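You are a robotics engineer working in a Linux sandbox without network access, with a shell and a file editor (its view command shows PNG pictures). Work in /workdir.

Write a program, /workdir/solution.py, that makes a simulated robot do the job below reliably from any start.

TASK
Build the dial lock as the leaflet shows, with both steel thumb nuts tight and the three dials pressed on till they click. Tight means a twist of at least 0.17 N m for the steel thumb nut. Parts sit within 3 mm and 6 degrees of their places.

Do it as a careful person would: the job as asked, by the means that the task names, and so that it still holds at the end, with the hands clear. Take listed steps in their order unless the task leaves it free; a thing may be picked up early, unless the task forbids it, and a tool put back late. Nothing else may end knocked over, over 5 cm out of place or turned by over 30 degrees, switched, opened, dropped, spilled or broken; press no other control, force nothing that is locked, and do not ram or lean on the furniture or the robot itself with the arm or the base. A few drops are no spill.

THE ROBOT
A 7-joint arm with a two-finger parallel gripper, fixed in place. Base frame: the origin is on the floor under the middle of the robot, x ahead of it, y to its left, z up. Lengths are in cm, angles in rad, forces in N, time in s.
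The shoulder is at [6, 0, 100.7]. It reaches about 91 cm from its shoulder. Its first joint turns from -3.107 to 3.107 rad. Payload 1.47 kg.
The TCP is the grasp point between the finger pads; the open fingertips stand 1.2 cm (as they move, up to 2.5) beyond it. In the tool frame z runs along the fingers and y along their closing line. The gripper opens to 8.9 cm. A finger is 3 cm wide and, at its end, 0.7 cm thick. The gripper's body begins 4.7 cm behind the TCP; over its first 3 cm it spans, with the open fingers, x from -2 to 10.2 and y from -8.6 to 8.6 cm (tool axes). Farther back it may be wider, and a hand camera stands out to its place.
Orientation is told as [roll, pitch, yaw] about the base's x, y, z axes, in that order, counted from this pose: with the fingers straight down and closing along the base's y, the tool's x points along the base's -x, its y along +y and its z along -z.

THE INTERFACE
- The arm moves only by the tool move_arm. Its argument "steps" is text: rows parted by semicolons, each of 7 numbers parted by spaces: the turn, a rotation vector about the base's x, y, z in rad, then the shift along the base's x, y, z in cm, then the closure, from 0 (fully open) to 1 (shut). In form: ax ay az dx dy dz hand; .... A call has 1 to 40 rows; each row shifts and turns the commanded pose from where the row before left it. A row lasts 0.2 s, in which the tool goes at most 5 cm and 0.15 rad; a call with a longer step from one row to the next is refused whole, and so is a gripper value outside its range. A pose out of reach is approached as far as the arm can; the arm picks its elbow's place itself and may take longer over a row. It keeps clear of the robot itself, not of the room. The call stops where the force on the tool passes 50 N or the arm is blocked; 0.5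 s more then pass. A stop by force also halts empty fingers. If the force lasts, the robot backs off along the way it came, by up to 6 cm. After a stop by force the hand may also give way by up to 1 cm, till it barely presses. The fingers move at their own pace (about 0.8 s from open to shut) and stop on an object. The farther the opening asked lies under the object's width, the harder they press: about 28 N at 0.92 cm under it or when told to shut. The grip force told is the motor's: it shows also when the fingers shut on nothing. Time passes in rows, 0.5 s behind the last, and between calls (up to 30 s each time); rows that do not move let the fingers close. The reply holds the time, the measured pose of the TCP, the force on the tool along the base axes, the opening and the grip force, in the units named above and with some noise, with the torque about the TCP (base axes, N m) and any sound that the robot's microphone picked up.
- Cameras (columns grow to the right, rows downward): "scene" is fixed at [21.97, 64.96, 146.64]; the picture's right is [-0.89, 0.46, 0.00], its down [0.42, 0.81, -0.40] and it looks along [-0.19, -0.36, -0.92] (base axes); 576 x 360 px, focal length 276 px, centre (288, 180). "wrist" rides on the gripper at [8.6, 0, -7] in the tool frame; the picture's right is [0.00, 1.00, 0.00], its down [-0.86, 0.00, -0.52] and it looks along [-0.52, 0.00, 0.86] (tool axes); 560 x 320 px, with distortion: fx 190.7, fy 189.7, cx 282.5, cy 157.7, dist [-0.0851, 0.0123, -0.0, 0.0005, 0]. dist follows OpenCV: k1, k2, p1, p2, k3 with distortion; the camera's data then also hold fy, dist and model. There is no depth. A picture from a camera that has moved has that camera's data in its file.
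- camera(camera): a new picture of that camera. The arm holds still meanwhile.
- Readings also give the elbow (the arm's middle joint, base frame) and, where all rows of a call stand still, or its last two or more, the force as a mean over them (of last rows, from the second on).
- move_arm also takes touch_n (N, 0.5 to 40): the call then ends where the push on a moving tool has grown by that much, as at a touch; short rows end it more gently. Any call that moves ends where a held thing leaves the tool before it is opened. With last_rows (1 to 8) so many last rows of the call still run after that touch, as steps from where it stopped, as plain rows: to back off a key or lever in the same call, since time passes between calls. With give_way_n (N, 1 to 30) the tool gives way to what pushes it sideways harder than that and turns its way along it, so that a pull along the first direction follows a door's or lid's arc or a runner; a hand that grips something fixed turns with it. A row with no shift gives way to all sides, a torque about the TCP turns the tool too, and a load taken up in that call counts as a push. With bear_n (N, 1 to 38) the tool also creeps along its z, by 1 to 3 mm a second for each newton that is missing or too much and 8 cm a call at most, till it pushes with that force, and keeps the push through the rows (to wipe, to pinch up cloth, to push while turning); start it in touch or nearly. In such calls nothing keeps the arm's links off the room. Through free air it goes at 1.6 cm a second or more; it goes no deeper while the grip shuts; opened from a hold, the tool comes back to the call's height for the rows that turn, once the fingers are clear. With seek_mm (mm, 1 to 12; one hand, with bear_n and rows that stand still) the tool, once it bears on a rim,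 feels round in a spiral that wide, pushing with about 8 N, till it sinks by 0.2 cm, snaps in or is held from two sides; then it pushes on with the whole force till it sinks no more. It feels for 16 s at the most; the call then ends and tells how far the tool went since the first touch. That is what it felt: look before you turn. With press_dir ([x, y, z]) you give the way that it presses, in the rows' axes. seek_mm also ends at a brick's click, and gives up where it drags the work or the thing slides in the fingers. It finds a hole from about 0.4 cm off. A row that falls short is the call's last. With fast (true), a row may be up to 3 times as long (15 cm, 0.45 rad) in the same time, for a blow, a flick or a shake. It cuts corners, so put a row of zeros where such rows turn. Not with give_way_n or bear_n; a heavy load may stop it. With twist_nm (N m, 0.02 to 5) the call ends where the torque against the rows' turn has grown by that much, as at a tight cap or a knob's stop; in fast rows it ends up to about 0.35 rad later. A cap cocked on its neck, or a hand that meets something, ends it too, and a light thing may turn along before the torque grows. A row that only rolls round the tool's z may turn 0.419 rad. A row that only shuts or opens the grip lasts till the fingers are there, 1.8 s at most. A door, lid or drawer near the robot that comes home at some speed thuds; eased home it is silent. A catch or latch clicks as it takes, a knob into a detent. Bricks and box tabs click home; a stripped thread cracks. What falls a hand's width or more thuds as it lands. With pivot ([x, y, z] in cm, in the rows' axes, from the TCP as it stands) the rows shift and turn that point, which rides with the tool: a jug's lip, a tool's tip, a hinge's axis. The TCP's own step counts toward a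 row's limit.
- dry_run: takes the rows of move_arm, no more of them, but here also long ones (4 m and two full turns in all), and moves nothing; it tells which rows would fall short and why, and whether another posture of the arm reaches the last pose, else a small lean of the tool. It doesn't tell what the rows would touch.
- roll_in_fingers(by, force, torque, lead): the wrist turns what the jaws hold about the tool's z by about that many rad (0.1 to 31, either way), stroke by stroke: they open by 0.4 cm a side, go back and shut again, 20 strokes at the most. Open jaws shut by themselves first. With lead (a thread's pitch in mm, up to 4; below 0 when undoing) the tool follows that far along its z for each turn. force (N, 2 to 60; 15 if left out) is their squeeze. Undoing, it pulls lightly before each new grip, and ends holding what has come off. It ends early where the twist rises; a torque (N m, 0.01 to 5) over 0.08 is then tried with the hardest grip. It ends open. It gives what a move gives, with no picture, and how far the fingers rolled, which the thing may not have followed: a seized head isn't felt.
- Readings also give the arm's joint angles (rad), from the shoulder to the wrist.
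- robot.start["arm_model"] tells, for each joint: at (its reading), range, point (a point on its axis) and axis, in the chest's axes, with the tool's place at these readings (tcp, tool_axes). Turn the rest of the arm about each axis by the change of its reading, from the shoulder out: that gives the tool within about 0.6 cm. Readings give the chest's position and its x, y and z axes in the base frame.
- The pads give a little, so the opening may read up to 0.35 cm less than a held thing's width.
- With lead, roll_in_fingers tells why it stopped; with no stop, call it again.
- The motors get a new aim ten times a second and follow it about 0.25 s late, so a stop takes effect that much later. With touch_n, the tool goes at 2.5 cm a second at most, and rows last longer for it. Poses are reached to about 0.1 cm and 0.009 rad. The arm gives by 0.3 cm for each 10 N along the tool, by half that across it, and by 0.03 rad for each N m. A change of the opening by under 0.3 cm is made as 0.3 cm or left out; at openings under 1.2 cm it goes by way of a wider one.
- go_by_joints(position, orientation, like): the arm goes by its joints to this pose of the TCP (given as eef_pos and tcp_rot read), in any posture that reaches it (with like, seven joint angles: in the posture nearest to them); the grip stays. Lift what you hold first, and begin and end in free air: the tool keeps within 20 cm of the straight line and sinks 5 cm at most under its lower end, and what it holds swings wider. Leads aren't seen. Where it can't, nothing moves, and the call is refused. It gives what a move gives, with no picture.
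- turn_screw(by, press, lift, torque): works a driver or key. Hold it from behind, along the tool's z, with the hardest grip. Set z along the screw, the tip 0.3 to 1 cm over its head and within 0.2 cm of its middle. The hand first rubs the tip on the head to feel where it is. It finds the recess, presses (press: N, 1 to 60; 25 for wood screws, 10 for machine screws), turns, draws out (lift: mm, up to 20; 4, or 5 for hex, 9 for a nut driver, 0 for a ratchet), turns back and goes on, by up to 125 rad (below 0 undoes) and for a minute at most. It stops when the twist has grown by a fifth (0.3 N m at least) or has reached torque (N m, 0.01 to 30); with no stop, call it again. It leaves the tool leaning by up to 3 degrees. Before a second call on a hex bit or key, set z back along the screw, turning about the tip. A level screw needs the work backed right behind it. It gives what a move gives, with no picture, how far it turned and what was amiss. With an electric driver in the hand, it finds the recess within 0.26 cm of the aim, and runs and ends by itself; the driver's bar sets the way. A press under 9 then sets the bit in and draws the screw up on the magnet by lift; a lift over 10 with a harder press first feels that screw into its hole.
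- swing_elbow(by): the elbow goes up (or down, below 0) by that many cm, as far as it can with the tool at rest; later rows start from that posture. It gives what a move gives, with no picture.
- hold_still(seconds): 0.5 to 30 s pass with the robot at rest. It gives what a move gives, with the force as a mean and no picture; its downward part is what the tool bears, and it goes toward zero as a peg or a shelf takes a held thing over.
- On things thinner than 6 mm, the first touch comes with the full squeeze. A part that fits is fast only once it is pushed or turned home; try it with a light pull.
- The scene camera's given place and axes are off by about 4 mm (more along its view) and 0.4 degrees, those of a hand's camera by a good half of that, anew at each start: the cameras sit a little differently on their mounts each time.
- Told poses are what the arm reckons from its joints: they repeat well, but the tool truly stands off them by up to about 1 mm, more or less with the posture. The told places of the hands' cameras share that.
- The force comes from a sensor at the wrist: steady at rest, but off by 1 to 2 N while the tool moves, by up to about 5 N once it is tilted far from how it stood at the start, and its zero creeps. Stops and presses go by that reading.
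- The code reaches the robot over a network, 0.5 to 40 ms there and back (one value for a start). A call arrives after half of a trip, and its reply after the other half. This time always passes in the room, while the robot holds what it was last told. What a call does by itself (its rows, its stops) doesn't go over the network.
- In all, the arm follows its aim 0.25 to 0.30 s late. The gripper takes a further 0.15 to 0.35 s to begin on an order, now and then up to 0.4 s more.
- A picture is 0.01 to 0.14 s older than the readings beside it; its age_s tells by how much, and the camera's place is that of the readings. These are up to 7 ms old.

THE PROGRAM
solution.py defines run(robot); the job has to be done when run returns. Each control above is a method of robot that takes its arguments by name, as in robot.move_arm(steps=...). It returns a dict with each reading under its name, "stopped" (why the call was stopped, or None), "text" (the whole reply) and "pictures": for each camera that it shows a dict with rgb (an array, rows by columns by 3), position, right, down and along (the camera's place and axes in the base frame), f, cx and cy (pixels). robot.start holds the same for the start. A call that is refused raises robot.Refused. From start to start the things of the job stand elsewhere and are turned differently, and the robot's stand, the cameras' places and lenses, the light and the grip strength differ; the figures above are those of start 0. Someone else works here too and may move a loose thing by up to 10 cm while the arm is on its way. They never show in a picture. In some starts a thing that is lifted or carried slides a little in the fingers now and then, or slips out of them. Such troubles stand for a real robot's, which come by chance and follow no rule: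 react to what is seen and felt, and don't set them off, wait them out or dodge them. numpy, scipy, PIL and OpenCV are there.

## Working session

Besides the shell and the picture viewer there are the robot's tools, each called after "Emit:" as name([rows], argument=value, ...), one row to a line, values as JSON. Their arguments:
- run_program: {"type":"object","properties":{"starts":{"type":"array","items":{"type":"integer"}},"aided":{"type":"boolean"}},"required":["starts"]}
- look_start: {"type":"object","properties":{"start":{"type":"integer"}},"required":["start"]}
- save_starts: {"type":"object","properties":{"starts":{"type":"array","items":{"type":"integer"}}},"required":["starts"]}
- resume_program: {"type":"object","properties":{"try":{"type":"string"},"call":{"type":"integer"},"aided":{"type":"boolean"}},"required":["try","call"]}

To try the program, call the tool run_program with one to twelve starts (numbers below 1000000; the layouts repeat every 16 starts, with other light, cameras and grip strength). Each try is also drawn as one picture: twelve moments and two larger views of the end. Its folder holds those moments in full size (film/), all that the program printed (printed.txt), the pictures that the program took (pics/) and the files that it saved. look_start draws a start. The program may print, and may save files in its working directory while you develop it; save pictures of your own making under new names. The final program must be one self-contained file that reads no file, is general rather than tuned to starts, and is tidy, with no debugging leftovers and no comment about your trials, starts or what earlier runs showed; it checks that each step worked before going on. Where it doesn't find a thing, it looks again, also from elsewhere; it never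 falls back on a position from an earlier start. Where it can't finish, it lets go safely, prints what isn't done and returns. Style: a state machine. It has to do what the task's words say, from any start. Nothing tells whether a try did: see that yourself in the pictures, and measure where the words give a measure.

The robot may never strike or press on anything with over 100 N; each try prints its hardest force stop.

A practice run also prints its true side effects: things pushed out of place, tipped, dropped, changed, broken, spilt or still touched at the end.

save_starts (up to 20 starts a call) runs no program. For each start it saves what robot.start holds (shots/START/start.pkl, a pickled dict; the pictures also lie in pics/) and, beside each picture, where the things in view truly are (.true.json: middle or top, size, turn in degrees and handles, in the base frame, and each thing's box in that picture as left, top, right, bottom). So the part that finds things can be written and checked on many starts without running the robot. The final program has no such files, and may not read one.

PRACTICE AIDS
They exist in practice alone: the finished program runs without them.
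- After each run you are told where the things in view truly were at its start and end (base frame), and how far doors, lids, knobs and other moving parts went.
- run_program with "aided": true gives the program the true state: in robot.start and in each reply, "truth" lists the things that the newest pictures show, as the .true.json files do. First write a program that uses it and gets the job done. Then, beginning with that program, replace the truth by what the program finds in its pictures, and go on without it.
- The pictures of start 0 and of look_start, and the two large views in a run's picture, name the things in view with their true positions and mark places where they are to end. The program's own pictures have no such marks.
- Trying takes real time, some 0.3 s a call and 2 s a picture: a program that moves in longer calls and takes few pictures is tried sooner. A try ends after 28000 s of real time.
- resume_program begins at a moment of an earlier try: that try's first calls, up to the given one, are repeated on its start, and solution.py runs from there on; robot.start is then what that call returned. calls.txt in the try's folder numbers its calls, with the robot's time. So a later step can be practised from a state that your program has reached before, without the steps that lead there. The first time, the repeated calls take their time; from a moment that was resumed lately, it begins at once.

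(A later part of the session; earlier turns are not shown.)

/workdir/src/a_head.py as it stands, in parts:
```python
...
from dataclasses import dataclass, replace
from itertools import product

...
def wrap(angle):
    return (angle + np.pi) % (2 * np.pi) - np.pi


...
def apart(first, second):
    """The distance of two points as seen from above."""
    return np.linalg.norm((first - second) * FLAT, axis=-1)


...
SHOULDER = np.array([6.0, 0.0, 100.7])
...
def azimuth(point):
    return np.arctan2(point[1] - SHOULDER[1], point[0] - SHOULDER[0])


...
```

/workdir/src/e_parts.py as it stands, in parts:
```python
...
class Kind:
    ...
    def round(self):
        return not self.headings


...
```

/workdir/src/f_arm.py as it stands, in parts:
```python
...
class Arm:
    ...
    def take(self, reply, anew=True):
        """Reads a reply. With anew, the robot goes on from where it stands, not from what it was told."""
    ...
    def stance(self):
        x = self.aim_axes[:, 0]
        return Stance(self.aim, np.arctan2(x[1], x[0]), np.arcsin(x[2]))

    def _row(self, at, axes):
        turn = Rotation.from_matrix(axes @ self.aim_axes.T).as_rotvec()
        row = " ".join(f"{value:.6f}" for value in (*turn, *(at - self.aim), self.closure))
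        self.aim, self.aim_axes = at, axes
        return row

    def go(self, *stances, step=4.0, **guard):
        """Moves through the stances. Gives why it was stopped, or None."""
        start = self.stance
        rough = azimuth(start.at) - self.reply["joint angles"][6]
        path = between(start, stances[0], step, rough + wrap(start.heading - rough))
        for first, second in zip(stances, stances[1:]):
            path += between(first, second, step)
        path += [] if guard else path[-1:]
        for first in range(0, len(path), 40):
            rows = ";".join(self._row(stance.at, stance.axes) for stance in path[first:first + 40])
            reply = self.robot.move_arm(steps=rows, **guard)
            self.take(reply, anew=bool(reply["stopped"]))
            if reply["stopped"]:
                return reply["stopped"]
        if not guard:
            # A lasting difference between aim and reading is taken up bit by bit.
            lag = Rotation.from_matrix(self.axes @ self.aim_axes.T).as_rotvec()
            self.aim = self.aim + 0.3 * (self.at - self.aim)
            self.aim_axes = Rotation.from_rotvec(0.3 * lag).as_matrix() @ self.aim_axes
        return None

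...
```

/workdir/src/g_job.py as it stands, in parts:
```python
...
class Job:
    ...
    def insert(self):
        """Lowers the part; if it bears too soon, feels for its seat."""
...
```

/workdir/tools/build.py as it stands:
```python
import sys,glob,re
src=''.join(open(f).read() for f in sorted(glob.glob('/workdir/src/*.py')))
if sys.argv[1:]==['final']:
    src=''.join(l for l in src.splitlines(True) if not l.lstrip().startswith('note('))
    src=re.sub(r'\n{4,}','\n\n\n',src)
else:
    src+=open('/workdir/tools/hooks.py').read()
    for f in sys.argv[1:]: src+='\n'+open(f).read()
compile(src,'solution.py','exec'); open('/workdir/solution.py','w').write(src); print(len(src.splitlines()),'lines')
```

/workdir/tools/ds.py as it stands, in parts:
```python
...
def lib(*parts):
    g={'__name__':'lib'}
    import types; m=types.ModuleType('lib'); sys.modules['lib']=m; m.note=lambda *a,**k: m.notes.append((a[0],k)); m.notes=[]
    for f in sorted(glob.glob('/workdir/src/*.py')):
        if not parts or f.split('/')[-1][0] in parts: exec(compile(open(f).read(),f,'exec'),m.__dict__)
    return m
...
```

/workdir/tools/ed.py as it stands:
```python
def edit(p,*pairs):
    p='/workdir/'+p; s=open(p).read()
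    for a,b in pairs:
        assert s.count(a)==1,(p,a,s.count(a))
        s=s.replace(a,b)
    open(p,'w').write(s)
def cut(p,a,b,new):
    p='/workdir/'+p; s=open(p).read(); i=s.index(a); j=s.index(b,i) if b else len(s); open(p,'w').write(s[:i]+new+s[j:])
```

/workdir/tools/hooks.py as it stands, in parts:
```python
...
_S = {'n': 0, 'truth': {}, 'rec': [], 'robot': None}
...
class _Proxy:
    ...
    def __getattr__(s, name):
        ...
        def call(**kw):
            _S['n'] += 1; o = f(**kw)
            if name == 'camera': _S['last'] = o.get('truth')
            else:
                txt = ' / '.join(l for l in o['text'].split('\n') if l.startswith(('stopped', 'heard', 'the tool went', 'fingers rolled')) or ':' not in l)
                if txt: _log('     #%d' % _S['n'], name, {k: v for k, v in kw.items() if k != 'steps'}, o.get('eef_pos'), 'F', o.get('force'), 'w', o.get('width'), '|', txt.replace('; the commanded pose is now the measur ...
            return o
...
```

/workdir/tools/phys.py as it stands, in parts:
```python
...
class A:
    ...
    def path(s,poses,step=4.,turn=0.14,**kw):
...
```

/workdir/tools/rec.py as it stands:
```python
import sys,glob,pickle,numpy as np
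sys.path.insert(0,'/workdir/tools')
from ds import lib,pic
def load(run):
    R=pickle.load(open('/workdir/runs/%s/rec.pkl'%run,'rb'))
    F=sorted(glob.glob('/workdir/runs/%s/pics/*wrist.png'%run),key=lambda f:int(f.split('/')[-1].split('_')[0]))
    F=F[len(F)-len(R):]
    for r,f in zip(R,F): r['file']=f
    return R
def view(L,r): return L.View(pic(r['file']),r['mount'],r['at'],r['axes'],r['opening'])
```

```bash
cd /workdir; python3 tools/summ.py 020
```

```text
020_start10 picks 13 turns [] push [] | 
020_start11 picks 10 turns [6.2] push [22, 22, 25] | STOP@#159 fingers rolled: 0.0 / stopped: the grip shut on nothingx3 seek:dial3 seek:dial2 seek:dial1
020_start12 picks 11 turns [5.9] push [28, 20, 27] | SLID:blue8@60[-0.01, 0.11, -0.26] t0 seek:blue8 check:cover6 0.86 0.25 seek:nut5 LEFT dropped:nut4@163 SLID:nut4@167[-0.07, -0.02, 0.04] t180 PLACED:nut4[-0.01, -0.05, 4.8] t180 check:nut4 1.00 0.27 seek:dial2
020_start13 picks 4 turns [] push [] | check:bar7 0.71 0.26 survey:cover6@113x19
020_start15 picks 2 turns [] push [] | LEFT dropped:red10@57 survey:red10@61x19
020_start2 picks 11 turns [6.0, 5.9] push [24, 20, 22] | set_down:red10@34 seek:white9 SLID:bar7@109[0.03, -0.07, 0.31] t1 seek:bar7
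020_start5 picks 10 turns [6.0, 5.9] push [24, 19, 31] | 
020_start6 picks 14 turns [] push [] | seek:red10 seek:blue8 survey:bar7@102x8
020_start8 picks 16 turns [] push [] | seek:cover6
020_start9 picks 1 turns [] push [] | seek:red10 PLACED:red10[1.48, -0.68, 3.95] t20 check:red10 0.18 0.42 PLACED:red10[1.48, -0.68, 3.95] t20 check:red10 0.10 0.35 PLACED:red10[1.48, -0.68, 3.95] t20 check:red10 0.18 0.72 survey:red10@59x19
```

```bash
cd /workdir
f(){ awk "/$2/{f=1} f" runs/020_start$1/log.txt | cut -c1-230 | head -$3; echo ----; }; f 10 "pick blue" 6; f 6 "pick locking" 12; f 8 "pick steel" 16; f 9 "pick red" 14; f 11 "insert steel" 18
```

```text
== [75 t148] pick blue code wheel 8
   plan best=(-0.305,Hold([0.   0.   3.55] turn 108 tilt 0.00 w 0.00),0.600,True) 
   hover moved=[0.008 0.035 0.   ] share=0.820 turn=0.000 
== [85 t160] find_part blue code wheel 8
   measure kind=blue code wheel pose=Pose([58.69 42.43 74.06],0.0) share=0.920  TRUE blue code wheel d=[ 0.11 -0.03  1.24] yaw 59.0 tilt 0
== [89 t164] pick blue code wheel 8
----
== [120 t285] pick locking bar 7
   plan best=(-0.443,Hold([0.   0.   3.93] turn 90 tilt 0.00 w 0.00),0.600,True) 
   hover moved=[-0.    0.04  0.  ] share=0.925 turn=-0.006 
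== [130 t297] find_part locking bar 7
   measure kind=locking bar pose=Pose([69.5  31.04 74.09],18.8) share=0.821  TRUE locking bar d=[-0.05  0.18  1.51] yaw 19.0 tilt 0
   way shown=(0.985,0.000) 
== [132 t299] pick locking bar 7
   plan best=(0.005,Hold([-0.9   0.    3.93] turn 90 tilt 0.00 w 0.00),0.600,True) 
   hover moved=[-0.    -0.023  0.   ] share=0.938 turn=0.002 
== [142 t310] find_part locking bar 7
   measure kind=locking bar pose=Pose([69.51 31.   74.09],18.9) share=0.679  TRUE locking bar d=[-0.04  0.22  1.51] yaw 19.0 tilt 0
   way shown=(0.996,0.000) 
----
== [141 t282] pick steel thumb nut 5
   plan best=(-0.473,Hold([0.   0.   2.74] turn 342 tilt 0.00 w 0.00),0.600,True) 
   hover moved=[-0.016  0.022  0.   ] share=1.000 turn=0.000 
== [151 t293] find_part steel thumb nut 5
== [153 t295] find_part steel thumb nut 5
   measure kind=steel thumb nut pose=Pose([58.49 42.53 74.04],0.0) share=1.000  TRUE steel thumb nut d=[ 0.01 -0.03  0.66] yaw 109.0 tilt 0
== [155 t296] pick steel thumb nut 5
   plan best=(0.296,Hold([0.9  0.   2.74] turn 128 tilt 0.00 w 0.00),0.600,True) 
   hover moved=[-0.039 -0.011  0.   ] share=1.000 turn=0.000 
== [165 t307] find_part steel thumb nut 5
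   measure kind=steel thumb nut pose=Pose([58.49 42.49 74.04],0.0) share=1.000  TRUE steel thumb nut d=[0.01 0.01 0.66] yaw 109.0 tilt 0
== [167 t308] pick steel thumb nut 5
   plan best=(0.024,Hold([0.45 0.   2.74] turn 172 tilt 0.00 w 0.00),0.600,True) 
   hover moved=[-0.055  0.022  0.   ] share=1.000 turn=0.000 
== [177 t320] find_part steel thumb nut 5
   measure kind=steel thumb nut pose=Pose([58.48 42.52 74.04],0.0) share=1.000  TRUE steel thumb nut d=[ 0.02 -0.02  0.66] yaw 109.0 tilt 0
----
== [32 t72] pick red code wheel 10
   plan best=(0.006,Hold([0.45 0.   3.55] turn 318 tilt 0.00 w 0.00),0.600,True) 
   hover moved=[-0.015 -0.025  0.   ] share=0.660 turn=0.000 
   held hold=Hold([0.49 0.   3.6 ] turn 318 tilt 0.00 w 1.56)  TRUE red code wheel d=[0.56 0.   2.35] yaw 99.0 tilt 0
   over hold=Hold([0.49 0.   3.6 ] turn 318 tilt 0.00 w 1.56)  TRUE red code wheel d=[ 0.52 -0.04  2.35] yaw -18.0 tilt 1
== [49 t93] insert red code wheel 10
     #50 move_arm {'touch_n': 4.0} [38.83, 45.63, 82.31] F [-0.2, 0.3, 0.3] w 1.56 | stopped in row 27: touch (line)
   down left=1.953 
     #51 move_arm {'bear_n': 8.0, 'seek_mm': 3} [38.96, 45.69, 80.66] F [-0.2, -0.2, 0.3] w 1.56 | the tool went since the first touch: [0.02, 0.08, -1.53] / stopped in row 3: it sank and bears again, or is held from two sides
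   sought left=0.308 found=True 
   placed share=0.180 off=[-0.12 -0.4   0.  ]  TRUE red code wheel d=[ 1.48 -0.68  3.95] yaw -20.0 tilt 20
   placed share=0.100 off=[ 0.246 -0.242  0.   ]  TRUE red code wheel d=[ 1.48 -0.68  3.95] yaw -20.0 tilt 20
   placed share=0.180 off=[-0.192 -0.698  0.   ]  TRUE red code wheel d=[ 1.48 -0.68  3.95] yaw -20.0 tilt 20
== [59 t110] survey red code wheel 10
----
== [151 t280] insert steel thumb nut 5
   down left=-0.080 
   sought left=-0.080 found=False 
== [153 t285] tighten steel thumb nut 5
     #155 roll_in_fingers {'by': 18.84955592153876, 'force': 15, 'torque': 0.25, 'lead': np.float64(1.0)} [41.76, 43.11, 81.74] F [-0.2, -0.2, -0.4] w 3.65 | fingers rolled: 7.802
   tight turned=7.802 text=None 
     #156 roll_in_fingers {'by': 18.84955592153876, 'force': 15, 'torque': 0.25, 'lead': np.float64(1.0)} [41.88, 42.93, 81.77] F [-0.1, -0.4, 0.1] w 3.69 | fingers rolled: 6.283
   tight turned=14.085 text=None 
     #157 roll_in_fingers {'by': 18.84955592153876, 'force': 15, 'torque': 0.25, 'lead': np.float64(1.0)} [41.83, 42.89, 81.85] F [-0.4, -0.3, 0.3] w 3.84 | fingers rolled: 7.924
   tight turned=22.009 text=None 
     #158 roll_in_fingers {'by': 18.84955592153876, 'force': 15, 'torque': 0.25, 'lead': np.float64(1.0)} [41.84, 42.87, 81.93] F [-0.1, -0.3, 0.3] w 3.61 | fingers rolled: 6.248
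   tight turned=28.257 text=None 
     #159 roll_in_fingers {'by': 18.84955592153876, 'force': 15, 'torque': 0.25, 'lead': np.float64(1.0)} [41.86, 42.89, 82.1] F [-0.6, -0.5, 1.3] w 0.0 | fingers rolled: 0.0 / stopped: the grip shut on nothing
   tight turned=28.257 text=the grip shut on nothing 
     #160 roll_in_fingers {'by': 18.84955592153876, 'force': 15, 'torque': 0.25, 'lead': np.float64(1.0)} [41.86, 42.91, 82.1] F [-0.1, 0.0, 0.5] w 0.0 | fingers rolled: 0.0 / stopped: the jaws are shut, and hold nothing
   tight turned=28.257 text=the jaws are shut, and hold nothing 
     #161 roll_in_fingers {'by': 18.84955592153876, 'force': 15, 'torque': 0.25, 'lead': np.float64(1.0)} [41.86, 42.91, 82.1] F [-0.3, 0.1, 0.5] w 0.0 | fingers rolled: 0.0 / stopped: the jaws are shut, and hold nothing
   tight turned=28.257 text=the jaws are shut, and hold nothing 
----
```

```bash
cd /workdir && sed -n '74,88p' runs/020_start10/calls.txt | tr '\n' ';'; python3 - <<'E'
import sys; sys.path.insert(0,'/workdir/tools')
from rec import *
np.set_printoptions(precision=2,suppress=True)
for run,k in (('020_start10','blue'),('020_start6','locking'),('020_start8','steel')):
    n=0
    for r in load(run):
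        if r['state'][0]=='pick' and r['state'][1].startswith(k) and n<4:
            n+=1; print(run,r['n'],r['at'],r['opening'],[(t,np.round(v['moved'],2)) if t=='hover' else t for t,v in r['notes']],r['file'][-14:])
E
```

```text
74 148.5 s move_arm;75 148.5 s camera;76 152.6 s move_arm;77 153.3 s move_arm;78 154.1 s move_arm;79 154.9 s move_arm;80 155.6 s move_arm;81 156.4 s move_arm;82 156.4 s camera;83 157.2 s move_arm;84 158.6 s move_arm;85 159.9 s move_arm;86 161.3 s move_arm;87 161.3 s camera;88 163.5 s move_arm;020_start10 82 [57.18 40.68 84.38] 2.73 ['fit', ('hover', array([0.01, 0.03, 0.  ]))] /102_wrist.png
020_start10 96 [57.5  40.17 85.01] 2.73 ['fit', ('hover', array([0.01, 0.03, 0.  ]))] /117_wrist.png
020_start10 110 [57.73 39.89 84.66] 2.81 ['fit', ('hover', array([0.02, 0.04, 0.  ]))] /133_wrist.png
020_start10 124 [57.77 39.8  84.49] 2.73 ['fit', ('hover', array([-0.01,  0.02,  0.  ]))] /148_wrist.png
020_start6 127 [69.69 29.07 84.72] 2.08 ['fit', ('hover', array([-0.  ,  0.04,  0.  ]))] /156_wrist.png
020_start6 139 [69.4  29.61 83.39] 2.12 ['fit', ('hover', array([-0.  , -0.02,  0.  ]))] /169_wrist.png
020_start6 151 [69.16 29.76 83.51] 2.04 ['fit', ('hover', array([-0.  , -0.01,  0.  ]))] /181_wrist.png
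020_start6 163 [69.   29.76 84.06] 2.08 ['fit', ('hover', array([0.  , 0.02, 0.  ]))] /194_wrist.png
020_start8 148 [63.21 35.84 83.9 ] 3.6 ['fit', ('hover', array([-0.02,  0.02,  0.  ]))] /177_wrist.png
020_start8 162 [62.69 36.14 83.55] 3.6 ['fit', ('hover', array([-0.04, -0.01,  0.  ]))] /192_wrist.png
020_start8 174 [62.4  36.22 84.07] 3.6 ['fit', ('hover', array([-0.05,  0.02,  0.  ]))] /205_wrist.png
020_start8 186 [62.06 36.4  84.08] 3.55 ['fit', ('hover', array([-0.01, -0.04,  0.  ]))] /217_wrist.png
```

```bash
cd /workdir && head -3 runs/020_start10/calls.txt; python3 - <<'E'
import json,glob
for f in sorted(glob.glob('/workdir/runs/020_start10/pics/*wrist.json'))[18:21]: print(f,list(json.load(open(f)).keys()))
E
cat > tools/exp.py <<'E'
def run(robot):
    f=open('log.txt','w')
    def P(*a): print(*a,file=f); f.flush()
    P(robot.start['text'])
    o=robot.move_arm(steps='0 0 0 0.5 0.6 -1 0.69;0 0 0 0.5 0.6 -1 0.69;0 0 0 0.5 0.5 -1 0.69'); P(o['text'])
    o=robot.dry_run(steps='0 0 0 1.5 1.7 -3 0.69'); P(o['text'])
    P(robot.start['arm_model'] if 'arm_model' in robot.start else list(robot.start))
E
python3 tools/build.py tools/exp.py
```

```text
1 1.0 s move_arm
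2 4.4 s go_by_joints
3 6.0 s move_arm
/workdir/runs/020_start10/pics/054_wrist.json ['position', 'right', 'down', 'along', 'f', 'cx', 'cy', 'fy', 'dist', 'model', 'age_s']
/workdir/runs/020_start10/pics/060_wrist.json ['position', 'right', 'down', 'along', 'f', 'cx', 'cy', 'fy', 'dist', 'model', 'age_s']
/workdir/runs/020_start10/pics/063_wrist.json ['position', 'right', 'down', 'along', 'f', 'cx', 'cy', 'fy', 'dist', 'model', 'age_s']
1171 lines
```

Emit:
resume_program(try="runs/020_start10", call=76, aided=true)

```text
start 10: the program ran to its end; ended at 153 s after 2 calls; force stops 0; side effects: none; picture: runs/021_start10/film.png
truly, at the start (base frame, cm): red code wheel middle [40.2, 50.9, 75.3], turned -45.0 degrees; white code wheel middle [23.7, 34.6, 75.3], turned 117.0 degrees; blue code wheel middle [58.8, 42.4, 75.3], turned 59.0 degrees; locking bar middle [64.7, 29.0, 75.6], turned 49.0 degrees; black lock cover middle [34.1, 37.3, 75.7], turned -48.0 degrees; number dial middle [62.8, 14.5, 74.8], turned 2.0 degrees; number dial middle [37.9, 17.7, 74.8], turned 31.0 degrees; number dial middle [61.6, 36.4, 74.8], turned -176.0 degrees; steel thumb nut middle [52.7, 8.3, 74.7], turned -31.0 degrees; steel thumb nut middle [71.8, 14.2, 74.7], turned 110.0 degrees; cover rest middle [34.1, 37.3, 74.7], turned -48.0 degrees; leaflet middle [63.7, 57.8, 87.3], turned -47.0 degrees
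truly, at the end (base frame, cm): red code wheel middle [45.8, 40.1, 77.5], turned -47.0 degrees; white code wheel middle [49.6, 36.2, 77.5], turned -42.0 degrees; blue code wheel middle [58.8, 42.4, 75.3], turned 59.0 degrees; locking bar middle [64.7, 29.0, 75.6], turned 49.0 degrees; black lock cover middle [34.1, 37.3, 75.7], turned -48.0 degrees; number dial middle [62.8, 14.5, 74.8], turned 2.0 degrees; number dial middle [37.9, 17.7, 74.8], turned 31.0 degrees; number dial middle [61.6, 36.4, 74.8], turned -176.0 degrees; steel thumb nut middle [71.8, 14.2, 74.7], turned 110.0 degrees; leaflet middle [63.7, 57.8, 87.3], turned -47.0 degrees; cover rest middle [34.1, 37.3, 74.7], turned -48.0 degrees
```

```bash
cd /workdir && cut -c1-900 runs/021_start10/log.txt | grep -v "^chest"
```

```text
time: 152.6
eef_pos: [56.93, 40.99, 84.46]
tcp_rot: [-0.002, 0.113, -1.087]
force: [0.4, 0.5, -0.4]
torque: [-0.07, 0.06, 0.0]
width: 2.73
grip_force: 0.1
joint angles: [3.06, -1.382, -1.602, 1.258, -1.293, 1.525, -0.878]
elbow: [35.09, 2.92, 106.01]
out of reach, approached as far as the arm can: row 15 (row 15: joint 1 at its end (1 is at the shoulder); short by 0.3 cm and 0.087 rad)
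joints allow a turn about the tool's z of: [3.84, -2.094]
time: 153.3
eef_pos: [57.04, 40.94, 84.36]
tcp_rot: [-0.002, 0.113, -1.087]
force: [0.5, 1.1, -0.5]
torque: [-0.17, 0.08, 0.01]
width: 2.73
grip_force: 0.0
joint angles: [3.061, -1.382, -1.606, 1.253, -1.292, 1.525, -0.883]
elbow: [35.09, 2.92, 106.01]
out of reach, approached as far as the arm can: row 1 (row 1: joint 1 at its end (1 is at the shoulder); short by 1.1 cm and 0.0 rad)
joints allow a turn about the tool's z of: [3.84, -2.094]
would fall short: row 1 (row 1: joint 1 at its end (1 is at the shoulder); short by 3.7 cm and 0.0 rad; another posture of the arm reaches the last pose)
{'at': [0.79604, 0.05323, 0.02356, 1.58999, -0.0014, 1.49837, -2.32199], 'range': [[-3.05433, 3.05433], [-2.02458, 2.05949], [-3.05433, 3.05433], [-0.05236, 3.15905], [-3.05433, 3.05433], [-1.65806, 3.10669], [-3.05433, 3.05433]], 'point': [[6.0, 0.0, 0.0], [6.0, 0.0, 0.0], [7.09, 1.11, 29.26], [10.67, 4.94, 28.98], [34.37, 30.32, 34.23], [34.37, 30.32, 34.23], [39.56, 35.87, 24.53]], 'axis': [[0.0, 0.0, 1.0], [-0.7146, 0.6995, 0.0], [0.0372, 0.038, 0.9986], [-0.7309, 0.6825, 0.0013], [0.6807, 0.729, -0.0723], [-0.7309, 0.6825, -0.0001], [0.0001, 0.0, -1.0]], 'slides': [False, False, False, False, False, False, False], 'tcp': [39.56, 35.87, 9.55], 'tool_axes': [[-1.0, -0.0001, -0.0001], [-0.0001, 1.0, 0.0], [0.0001, 0.0, -1.0]]}
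```

```bash
cd /workdir && python3 - <<'E'
import sys; sys.path.insert(0,'/workdir/tools')
from ed import *
edit('tools/hooks.py',("""            else:
                txt =""","""            elif 'eef_pos' in o:
                with open('joints.txt', 'a') as jf: print(_S['n'], _S['state'][0], _S['state'][2], 'r %.0f z %.0f az %.2f' % (apart(np.array(o['eef_pos']), SHOULDER), o['eef_pos'][2], azimuth(o['eef_pos'])), np.round(o['joint angles'], 2), np.round(o['elbow']), file=jf)
                if _S['n'] > _S.get('max', 1e9): raise SystemExit
                txt ="""),("('stopped', 'heard',","('stopped', 'out of reach', 'heard',"))
E
echo "_S['max']=78" > tools/exp.py; python3 tools/build.py tools/exp.py
```

```text
1167 lines
```

Emit:
run_program(starts=[10], aided=true)

```text
start 10: the program ran to its end; ended at 152 s after 79 calls; force stops 0; side effects: none; picture: runs/022_start10/film.png
truly, at the start (base frame, cm): red code wheel middle [40.2, 50.9, 75.3], turned -45.0 degrees; white code wheel middle [23.7, 34.6, 75.3], turned 117.0 degrees; blue code wheel middle [58.8, 42.4, 75.3], turned 59.0 degrees; locking bar middle [64.7, 29.0, 75.6], turned 49.0 degrees; black lock cover middle [34.1, 37.3, 75.7], turned -48.0 degrees; number dial middle [62.8, 14.5, 74.8], turned 2.0 degrees; number dial middle [37.9, 17.7, 74.8], turned 31.0 degrees; number dial middle [61.6, 36.4, 74.8], turned -176.0 degrees; steel thumb nut middle [52.7, 8.3, 74.7], turned -31.0 degrees; steel thumb nut middle [71.8, 14.2, 74.7], turned 110.0 degrees; cover rest middle [34.1, 37.3, 74.7], turned -48.0 degrees; leaflet middle [63.7, 57.8, 87.3], turned -47.0 degrees
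truly, at the end (base frame, cm): red code wheel middle [45.7, 40.1, 77.5], turned -47.0 degrees; white code wheel middle [49.6, 36.2, 77.5], turned -42.0 degrees; blue code wheel middle [58.8, 42.4, 75.3], turned 59.0 degrees; locking bar middle [64.7, 29.0, 75.6], turned 49.0 degrees; black lock cover middle [34.1, 37.3, 75.7], turned -48.0 degrees; number dial middle [62.8, 14.5, 74.8], turned 2.0 degrees; number dial middle [37.9, 17.7, 74.8], turned 31.0 degrees; number dial middle [61.6, 36.4, 74.8], turned -176.0 degrees; steel thumb nut middle [71.8, 14.2, 74.7], turned 110.0 degrees; leaflet middle [63.7, 57.8, 87.3], turned -47.0 degrees; cover rest middle [34.1, 37.3, 74.7], turned -48.0 degrees
```

```bash
cd /workdir && awk '{k=$2 $3 $5 $7; if(k!=p) print; p=k}' runs/022_start10/joints.txt
```

```text
1 unfold 10 r 49 z 110 az 0.82 [ 0.8   0.05  0.02  1.59 -0.    1.5  -2.32] [ 11.   5. 130.]
2 unfold 10 r 40 z 105 az 0.50 [ 0.61 -0.67 -0.09  2.59 -0.11  0.68  0.08] [ -5.  -8. 127.]
3 find_case 10 r 36 z 103 az 0.60 [ 0.67 -0.82 -0.06  2.75 -0.08  0.67  0.05] [ -8. -11. 124.]
5 find_case 10 r 34 z 103 az -0.00 [ 0.21 -0.93 -0.19  2.79 -0.26  0.74  0.19] [-14.  -5. 122.]
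7 find_case 10 r 36 z 103 az 1.10 [ 1.03 -0.82  0.07  2.74  0.08  0.68 -0.06] [ -3. -15. 125.]
11 find_case 10 r 44 z 103 az 0.60 [ 0.78 -0.48 -0.17  2.54 -0.16  0.55  0.12] [  0.  -7. 129.]
13 find_case 10 r 32 z 103 az 0.14 [ 0.39 -1.03 -0.22  2.82 -0.31  0.82  0.24] [-14. -10. 120.]
19 measure_case 10 r 56 z 84 az 0.68 [ 1.26  0.7  -0.87  1.7   0.87  1.21 -2.29] [ 16.  19. 121.]
23 measure_case 10 r 50 z 84 az 0.68 [ 1.99  0.64 -1.34  2.28  1.15  0.68 -0.91] [  3.  19. 123.]
25 measure_case 10 r 48 z 84 az 0.68 [ 1.91  0.72 -1.36  2.13  0.86  1.02 -0.7 ] [  4.  21. 122.]
27 measure_case 10 r 56 z 84 az 0.70 [ 1.69  1.06 -1.36  1.74  1.08  1.31  0.86] [  8.  27. 114.]
31 find_part 10 r 55 z 84 az 0.98 [ 1.59  0.35 -0.6   2.18  0.45  0.4  -0.32] [  9.  14. 127.]
33 pick 10 r 61 z 81 az 0.98 [ 1.43  0.74 -0.58  1.57  0.46  0.97 -0.14] [ 12.  22. 119.]
40 pick 10 r 61 z 78 az 0.98 [ 1.42  0.8  -0.56  1.57  0.5   0.91 -0.17] [ 12.  24. 118.]
43 bring 10 r 56 z 85 az 0.79 [ 1.37  0.54 -0.67  1.79  0.4   0.95 -0.3 ] [ 13.  18. 124.]
45 insert 10 r 56 z 80 az 0.79 [ 1.35  0.63 -0.63  1.82  0.47  0.86 -0.34] [ 14.  19. 122.]
46 let_go 10 r 56 z 80 az 0.79 [ 1.35  0.63 -0.63  1.82  0.47  0.86 -0.34] [ 14.  19. 122.]
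47 check 10 r 56 z 88 az 0.79 [ 1.38  0.5  -0.68  1.77  0.36  1.   -0.27] [ 13.  17. 125.]
48 check 10 r 56 z 87 az 0.79 [ 1.4   0.51 -0.72  1.77  0.39  1.01 -0.26] [ 12.  17. 124.]
50 find_part 9 r 60 z 84 az 0.58 [ 1.2   0.54 -0.66  1.94  0.61  0.53 -0.41] [ 16.  16. 124.]
52 find_part 9 r 53 z 84 az 0.25 [ 1.13  0.35 -0.86  2.25  0.63  0.42 -0.46] [ 15.  10. 127.]
54 find_part 9 r 32 z 84 az 1.10 [ 1.45 -0.45 -0.49  2.97 -0.56  0.32  0.38] [  7.  -9. 129.]
56 pick 9 r 39 z 81 az 1.10 [ 2.7  -0.4  -1.63  2.5  -0.64  0.72 -1.89] [ 19.  -0. 128.]
63 pick 9 r 39 z 78 az 1.10 [ 2.92 -0.44 -1.89  2.5  -0.75  0.64 -1.82] [ 21.   2. 126.]
66 bring 9 r 57 z 85 az 0.69 [ 2.97 -0.78 -2.05  1.74 -0.76  1.11  0.52] [ 29.   1. 120.]
69 insert 9 r 57 z 80 az 0.69 [ 3.   -0.85 -2.12  1.77 -0.85  1.03  0.56] [ 30.   1. 118.]
70 let_go 9 r 57 z 80 az 0.69 [ 3.   -0.85 -2.12  1.77 -0.85  1.03  0.56] [ 30.   1. 118.]
71 check 9 r 57 z 88 az 0.69 [ 2.94 -0.76 -2.    1.73 -0.75  1.16  0.51] [ 28.   0. 121.]
72 check 9 r 57 z 87 az 0.69 [ 2.94 -0.76 -2.    1.72 -0.75  1.17  0.39] [ 28.   0. 120.]
74 find_part 8 r 61 z 84 az 0.68 [ 2.94 -0.78 -2.12  1.84 -1.01  0.75  0.63] [ 29.  -0. 120.]
76 pick 8 r 65 z 84 az 0.68 [ 3.06 -1.37 -1.62  1.26 -1.28  1.51 -0.89] [ 35.   3. 106.]
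```

```bash
cd /workdir && python3 - <<'E'
import sys; sys.path.insert(0,'/workdir/tools')
from ed import *
cut('src/f_arm.py','''        for first in range(0, len(path), 40):''','''        if not guard:
            # A lasting''','''        while path:
            # Turning the tool makes the elbow wander, so long turns are made in parts.
            count = sum(1 for _ in takewhile(lambda stance: abs(wrap(stance.heading - path[0].heading)) < 0.8,
                                             path[:40]))
            rows = ";".join(self._row(stance.at, stance.axes) for stance in path[:count])
            path = path[count:]
            reply = self.robot.move_arm(steps=rows, **guard)
            self.take(reply, anew=bool(reply["stopped"]))
            if reply["stopped"]:
                return reply["stopped"]
            if not guard and abs(reply["joint angles"][2]) > 0.3:
                self.take(self.robot.swing_elbow(by=15.0), anew=False)
''')
edit('src/a_head.py',('from itertools import product','from itertools import product, takewhile'))
edit('tools/hooks.py',("print(_S['n'], _S['state'][0],","print(_S['n'], name[:5], _S['state'][0],"),("'r %.0f z %.0f az %.2f' % (apart(np.array(o['eef_pos']), SHOULDER), o['eef_pos'][2], azimuth(o['eef_pos']))","'t%.1f r %.2f z %.2f az %.3f' % (o['time'], apart(np.array(o['eef_pos']), SHOULDER), o['eef_pos'][2], azimuth(o['eef_pos']))"))
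E
echo "_S['max']=110" > tools/exp.py; python3 tools/build.py tools/exp.py
```

```text
1173 lines
```

Emit:
run_program(starts=[10], aided=true)

```text
start 10: the program ran to its end; ended at 179 s after 111 calls; force stops 0; side effects: none; picture: runs/023_start10/film.png
truly, at the start (base frame, cm): red code wheel middle [40.2, 50.9, 75.3], turned -45.0 degrees; white code wheel middle [23.7, 34.6, 75.3], turned 117.0 degrees; blue code wheel middle [58.8, 42.4, 75.3], turned 59.0 degrees; locking bar middle [64.7, 29.0, 75.6], turned 49.0 degrees; black lock cover middle [34.1, 37.3, 75.7], turned -48.0 degrees; number dial middle [62.8, 14.5, 74.8], turned 2.0 degrees; number dial middle [37.9, 17.7, 74.8], turned 31.0 degrees; number dial middle [61.6, 36.4, 74.8], turned -176.0 degrees; steel thumb nut middle [52.7, 8.3, 74.7], turned -31.0 degrees; steel thumb nut middle [71.8, 14.2, 74.7], turned 110.0 degrees; cover rest middle [34.1, 37.3, 74.7], turned -48.0 degrees; leaflet middle [63.7, 57.8, 87.3], turned -47.0 degrees
truly, at the end (base frame, cm): red code wheel middle [45.7, 40.1, 77.5], turned -44.0 degrees; white code wheel middle [49.6, 36.2, 77.5], turned -42.0 degrees; blue code wheel middle [58.8, 42.4, 75.3], turned 59.0 degrees; locking bar middle [64.7, 29.0, 75.6], turned 49.0 degrees; black lock cover middle [34.1, 37.3, 75.7], turned -48.0 degrees; number dial middle [62.8, 14.5, 74.8], turned 2.0 degrees; number dial middle [37.9, 17.7, 74.8], turned 31.0 degrees; number dial middle [61.6, 36.4, 74.8], turned -176.0 degrees; steel thumb nut middle [52.7, 8.3, 74.7], turned -31.0 degrees; steel thumb nut middle [71.8, 14.2, 74.7], turned 110.0 degrees; leaflet middle [63.7, 57.8, 87.3], turned -47.0 degrees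; cover rest middle [34.1, 37.3, 74.7], turned -48.0 degrees
```

```bash
cd /workdir && grep -B1 " swing" runs/023_start10/joints.txt | grep -v "^--" | cut -c1-125 | head -44; grep swing_elbow runs/023_start10/log.txt | head -3 | cut -c1-250
```

```text
11 move_ find_case 10 t19.5 r 33.78 z 102.59 az -0.537 [-0.08 -1.01 -0.41  2.77 -0.54  0.84  0.35] [-16.  -0. 120.]
12 swing find_case 10 t20.6 r 33.73 z 102.61 az -0.536 [-0.34 -0.95 -0.19  2.8  -0.22  0.75  0.11] [-14.   6. 122.]
25 move_ measure_case 10 t55.2 r 42.66 z 94.66 az 0.684 [ 1.   -0.33 -0.42  2.52  0.31  0.65 -1.06] [  5.  -5. 130.]
26 swing measure_case 10 t56.1 r 42.66 z 94.65 az 0.684 [ 1.   -0.33 -0.42  2.52  0.31  0.65 -1.06] [  5.  -5. 130.]
27 move_ measure_case 10 t58.4 r 54.64 z 85.48 az 0.678 [ 0.96  0.45 -0.46  1.83  0.6   1.03 -2.06] [ 18.  13. 125.]
28 swing measure_case 10 t59.6 r 54.62 z 85.53 az 0.677 [ 0.68  0.41 -0.13  1.85  0.45  0.98 -1.96] [ 19.  10. 126.]
34 move_ measure_case 10 t67.4 r 49.83 z 83.77 az 0.685 [ 1.06  0.16 -0.36  2.38  0.25  0.32 -0.3 ] [ 12.   7. 129.]
35 swing measure_case 10 t68.2 r 49.83 z 83.78 az 0.685 [ 1.06  0.16 -0.36  2.38  0.25  0.32 -0.3 ] [ 12.   7. 129.]
37 move_ measure_case 10 t70.1 r 47.41 z 83.99 az 0.682 [ 1.15  0.22 -0.47  2.2   0.14  0.75 -0.2 ] [ 13.   9. 128.]
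38 swing measure_case 10 t70.9 r 47.41 z 84.00 az 0.682 [ 1.15  0.22 -0.47  2.2   0.14  0.75 -0.2 ] [ 13.   9. 128.]
40 move_ measure_case 10 t73.2 r 51.40 z 84.36 az 0.694 [ 1.19  0.34 -0.52  2.03  0.23  0.82  0.48] [ 14.  12. 127.]
41 swing measure_case 10 t74.0 r 51.36 z 84.34 az 0.694 [ 1.19  0.34 -0.52  2.03  0.23  0.82  0.48] [ 14.  12. 127.]
42 move_ measure_case 10 t76.6 r 55.92 z 83.96 az 0.707 [ 1.26  0.53 -0.63  1.82  0.39  0.92  1.23] [ 15.  17. 124.]
43 swing measure_case 10 t77.6 r 55.92 z 83.98 az 0.706 [ 1.15  0.49 -0.5   1.83  0.29  0.9   1.29] [ 16.  15. 124.]
45 move_ measure_case 10 t79.4 r 55.90 z 83.76 az 0.717 [ 1.35  0.53 -0.6   1.86 -0.01  0.84  1.6 ] [ 13.  17. 124.]
46 swing measure_case 10 t80.4 r 55.92 z 83.78 az 0.718 [ 1.21  0.49 -0.44  1.85 -0.13  0.84  1.68] [ 14.  16. 124.]
48 move_ find_part 10 t83.0 r 55.08 z 84.37 az 0.824 [ 1.18  0.34 -0.31  2.06 -0.26  0.59  1.16] [ 13.  13. 127.]
49 swing find_part 10 t83.8 r 55.09 z 84.38 az 0.825 [ 1.18  0.34 -0.31  2.06 -0.26  0.6   1.16] [ 13.  13. 127.]
90 move_ bring 9 t146.1 r 48.20 z 85.51 az 0.828 [ 1.13  0.2  -0.3   2.15  0.08  0.8  -1.07] [ 12.   9. 129.]
91 swing bring 9 t147.0 r 48.22 z 85.55 az 0.828 [ 1.13  0.19 -0.3   2.15  0.08  0.8  -1.07] [ 12.   9. 129.]
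92 move_ bring 9 t149.2 r 54.27 z 85.54 az 0.724 [ 1.12  0.4  -0.44  1.89  0.22  0.89 -0.4 ] [ 15.  13. 126.]
93 swing bring 9 t150.0 r 54.28 z 85.55 az 0.725 [ 1.12  0.4  -0.44  1.89  0.22  0.89 -0.4 ] [ 15.  13. 126.]
94 move_ bring 9 t151.6 r 56.71 z 85.21 az 0.693 [ 1.1   0.49 -0.47  1.79  0.27  0.92 -0.14] [ 16.  15. 124.]
95 swing bring 9 t152.7 r 56.68 z 85.26 az 0.693 [ 0.88  0.45 -0.22  1.8   0.12  0.9  -0.04] [ 18.  13. 125.]
     #12 swing_elbow {'by': 15.0} [35.0, -17.22, 102.61] F [0.6, 0.8, 0.4] w 8.88 | out of reach, approached as far as the arm can: row 1
     #26 swing_elbow {'by': 15.0} [39.06, 26.96, 94.65] F [0.1, 0.5, 0.7] w 8.88 | out of reach, approached as far as the arm can: row 1
     #28 swing_elbow {'by': 15.0} [48.59, 34.2, 85.53] F [0.2, 0.3, 0.2] w 8.88 | out of reach, approached as far as the arm can: row 1
```

```bash
cd /workdir && head -12 runs/020_start9/log.txt | cut -c1-200; python3 - <<'E'
import sys; sys.path.insert(0,'/workdir/tools')
from rec import *
import cv2
R=load('020_start9'); ims=[]
L=lib()
for r in R:
    if r['state'][0] in('measure_case','check') or any(t=='over' for t,_ in r['notes']): ims.append(cv2.imread(r['file'])[:260,80:480])
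ims=ims[:9]
while len(ims)%3: ims.append(ims[0]*0)
cv2.imwrite('view/a.png',np.vstack([np.hstack(ims[i:i+3]) for i in range(0,len(ims),3)]))
E
```

```text
== [0 t0] unfold red code wheel 10
== [2 t4] find_case red code wheel 10
   case score=0.466 pose=Pose([42.02 42.86 74.  ],135.0) 
   case score=0.466 pose=Pose([42.02 42.86 74.  ],135.0) 
   case score=0.466 pose=Pose([42.02 42.86 74.  ],135.0) 
   case score=0.466 pose=Pose([42.02 42.86 74.  ],135.0) 
   case score=0.514 pose=Pose([42.02 42.56 74.  ],135.0) 
  sightings [('dark', 5, -44, 0.53), ('dark', -15, -19, 0.85), ('blue', -24, -1, 0.83), ('red', -1, -7, 0.86), ('grey', 2, -18, 0.99), ('grey', 27, -14, 0.98), ('grey', 16, -12, 0.99), ('grey', 8, 11,
== [18 t43] measure_case red code wheel 10
   lock pose=Pose([42.03 42.75 74.05],-44.9) share=0.967 mount=[-0.052  0.004 -0.181 -0.005 -0.004  0.001] views=6 
== [30 t66] find_part red code wheel 10
   measure kind=red code wheel pose=Pose([36.67 38.84 74.05],0.0) share=0.940  TRUE red code wheel d=[0.03 0.06 1.25] yaw 99.0 tilt 0
```

View /workdir/view/a.png

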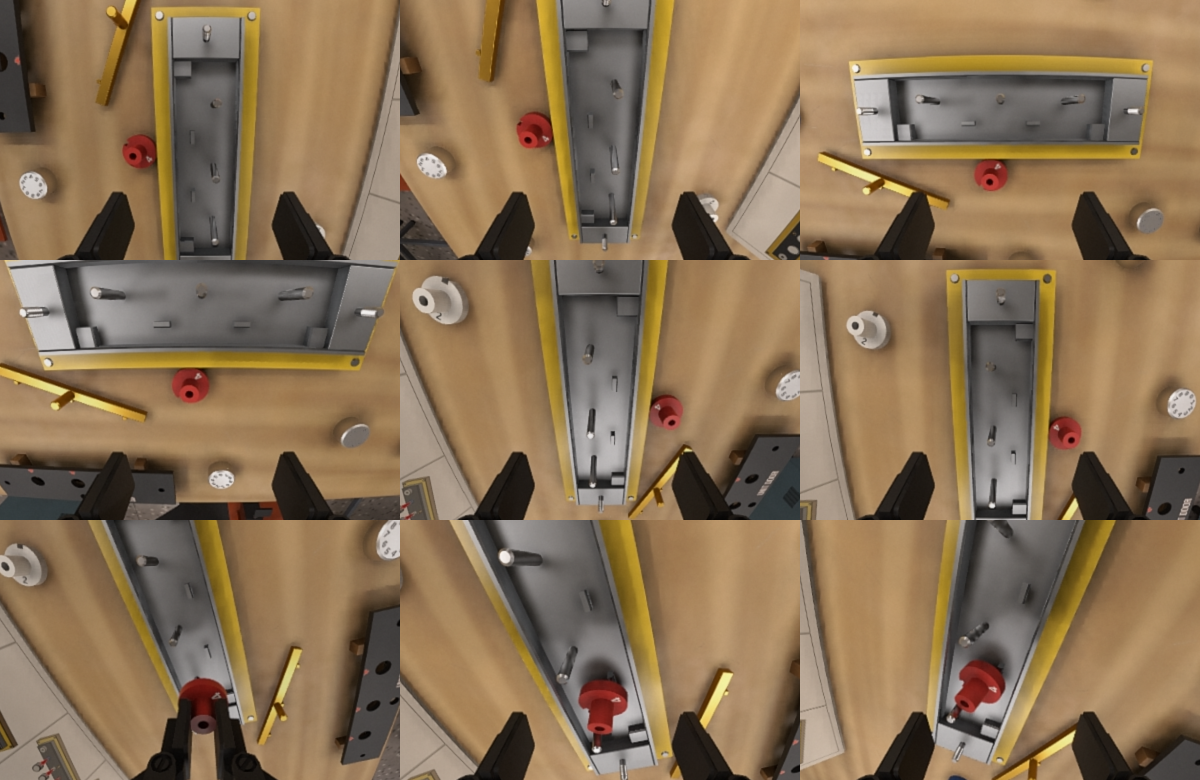

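```bash
cd /workdir && ls && wc -l src/*.py && cat tools/build.py && cat tools/exp.py
```

```text
pics
runs
shots
solution.py
src
start0
tools
view
  111 src/a_head.py
   85 src/b_view.py
   67 src/c_search.py
  103 src/d_fit.py
  146 src/e_parts.py
  135 src/f_arm.py
  459 src/g_job.py
 1106 total
import sys,glob,re
src=''.join(open(f).read() for f in sorted(glob.glob('/workdir/src/*.py')))
if sys.argv[1:]==['final']:
    src=''.join(l for l in src.splitlines(True) if not l.lstrip().startswith('note('))
    src=re.sub(r'\n{4,}','\n\n\n',src)
else:
    src+=open('/workdir/tools/hooks.py').read()
    for f in sys.argv[1:]: src+='\n'+open(f).read()
compile(src,'solution.py','exec'); open('/workdir/solution.py','w').write(src); print(len(src.splitlines()),'lines')
_S['max']=110
```

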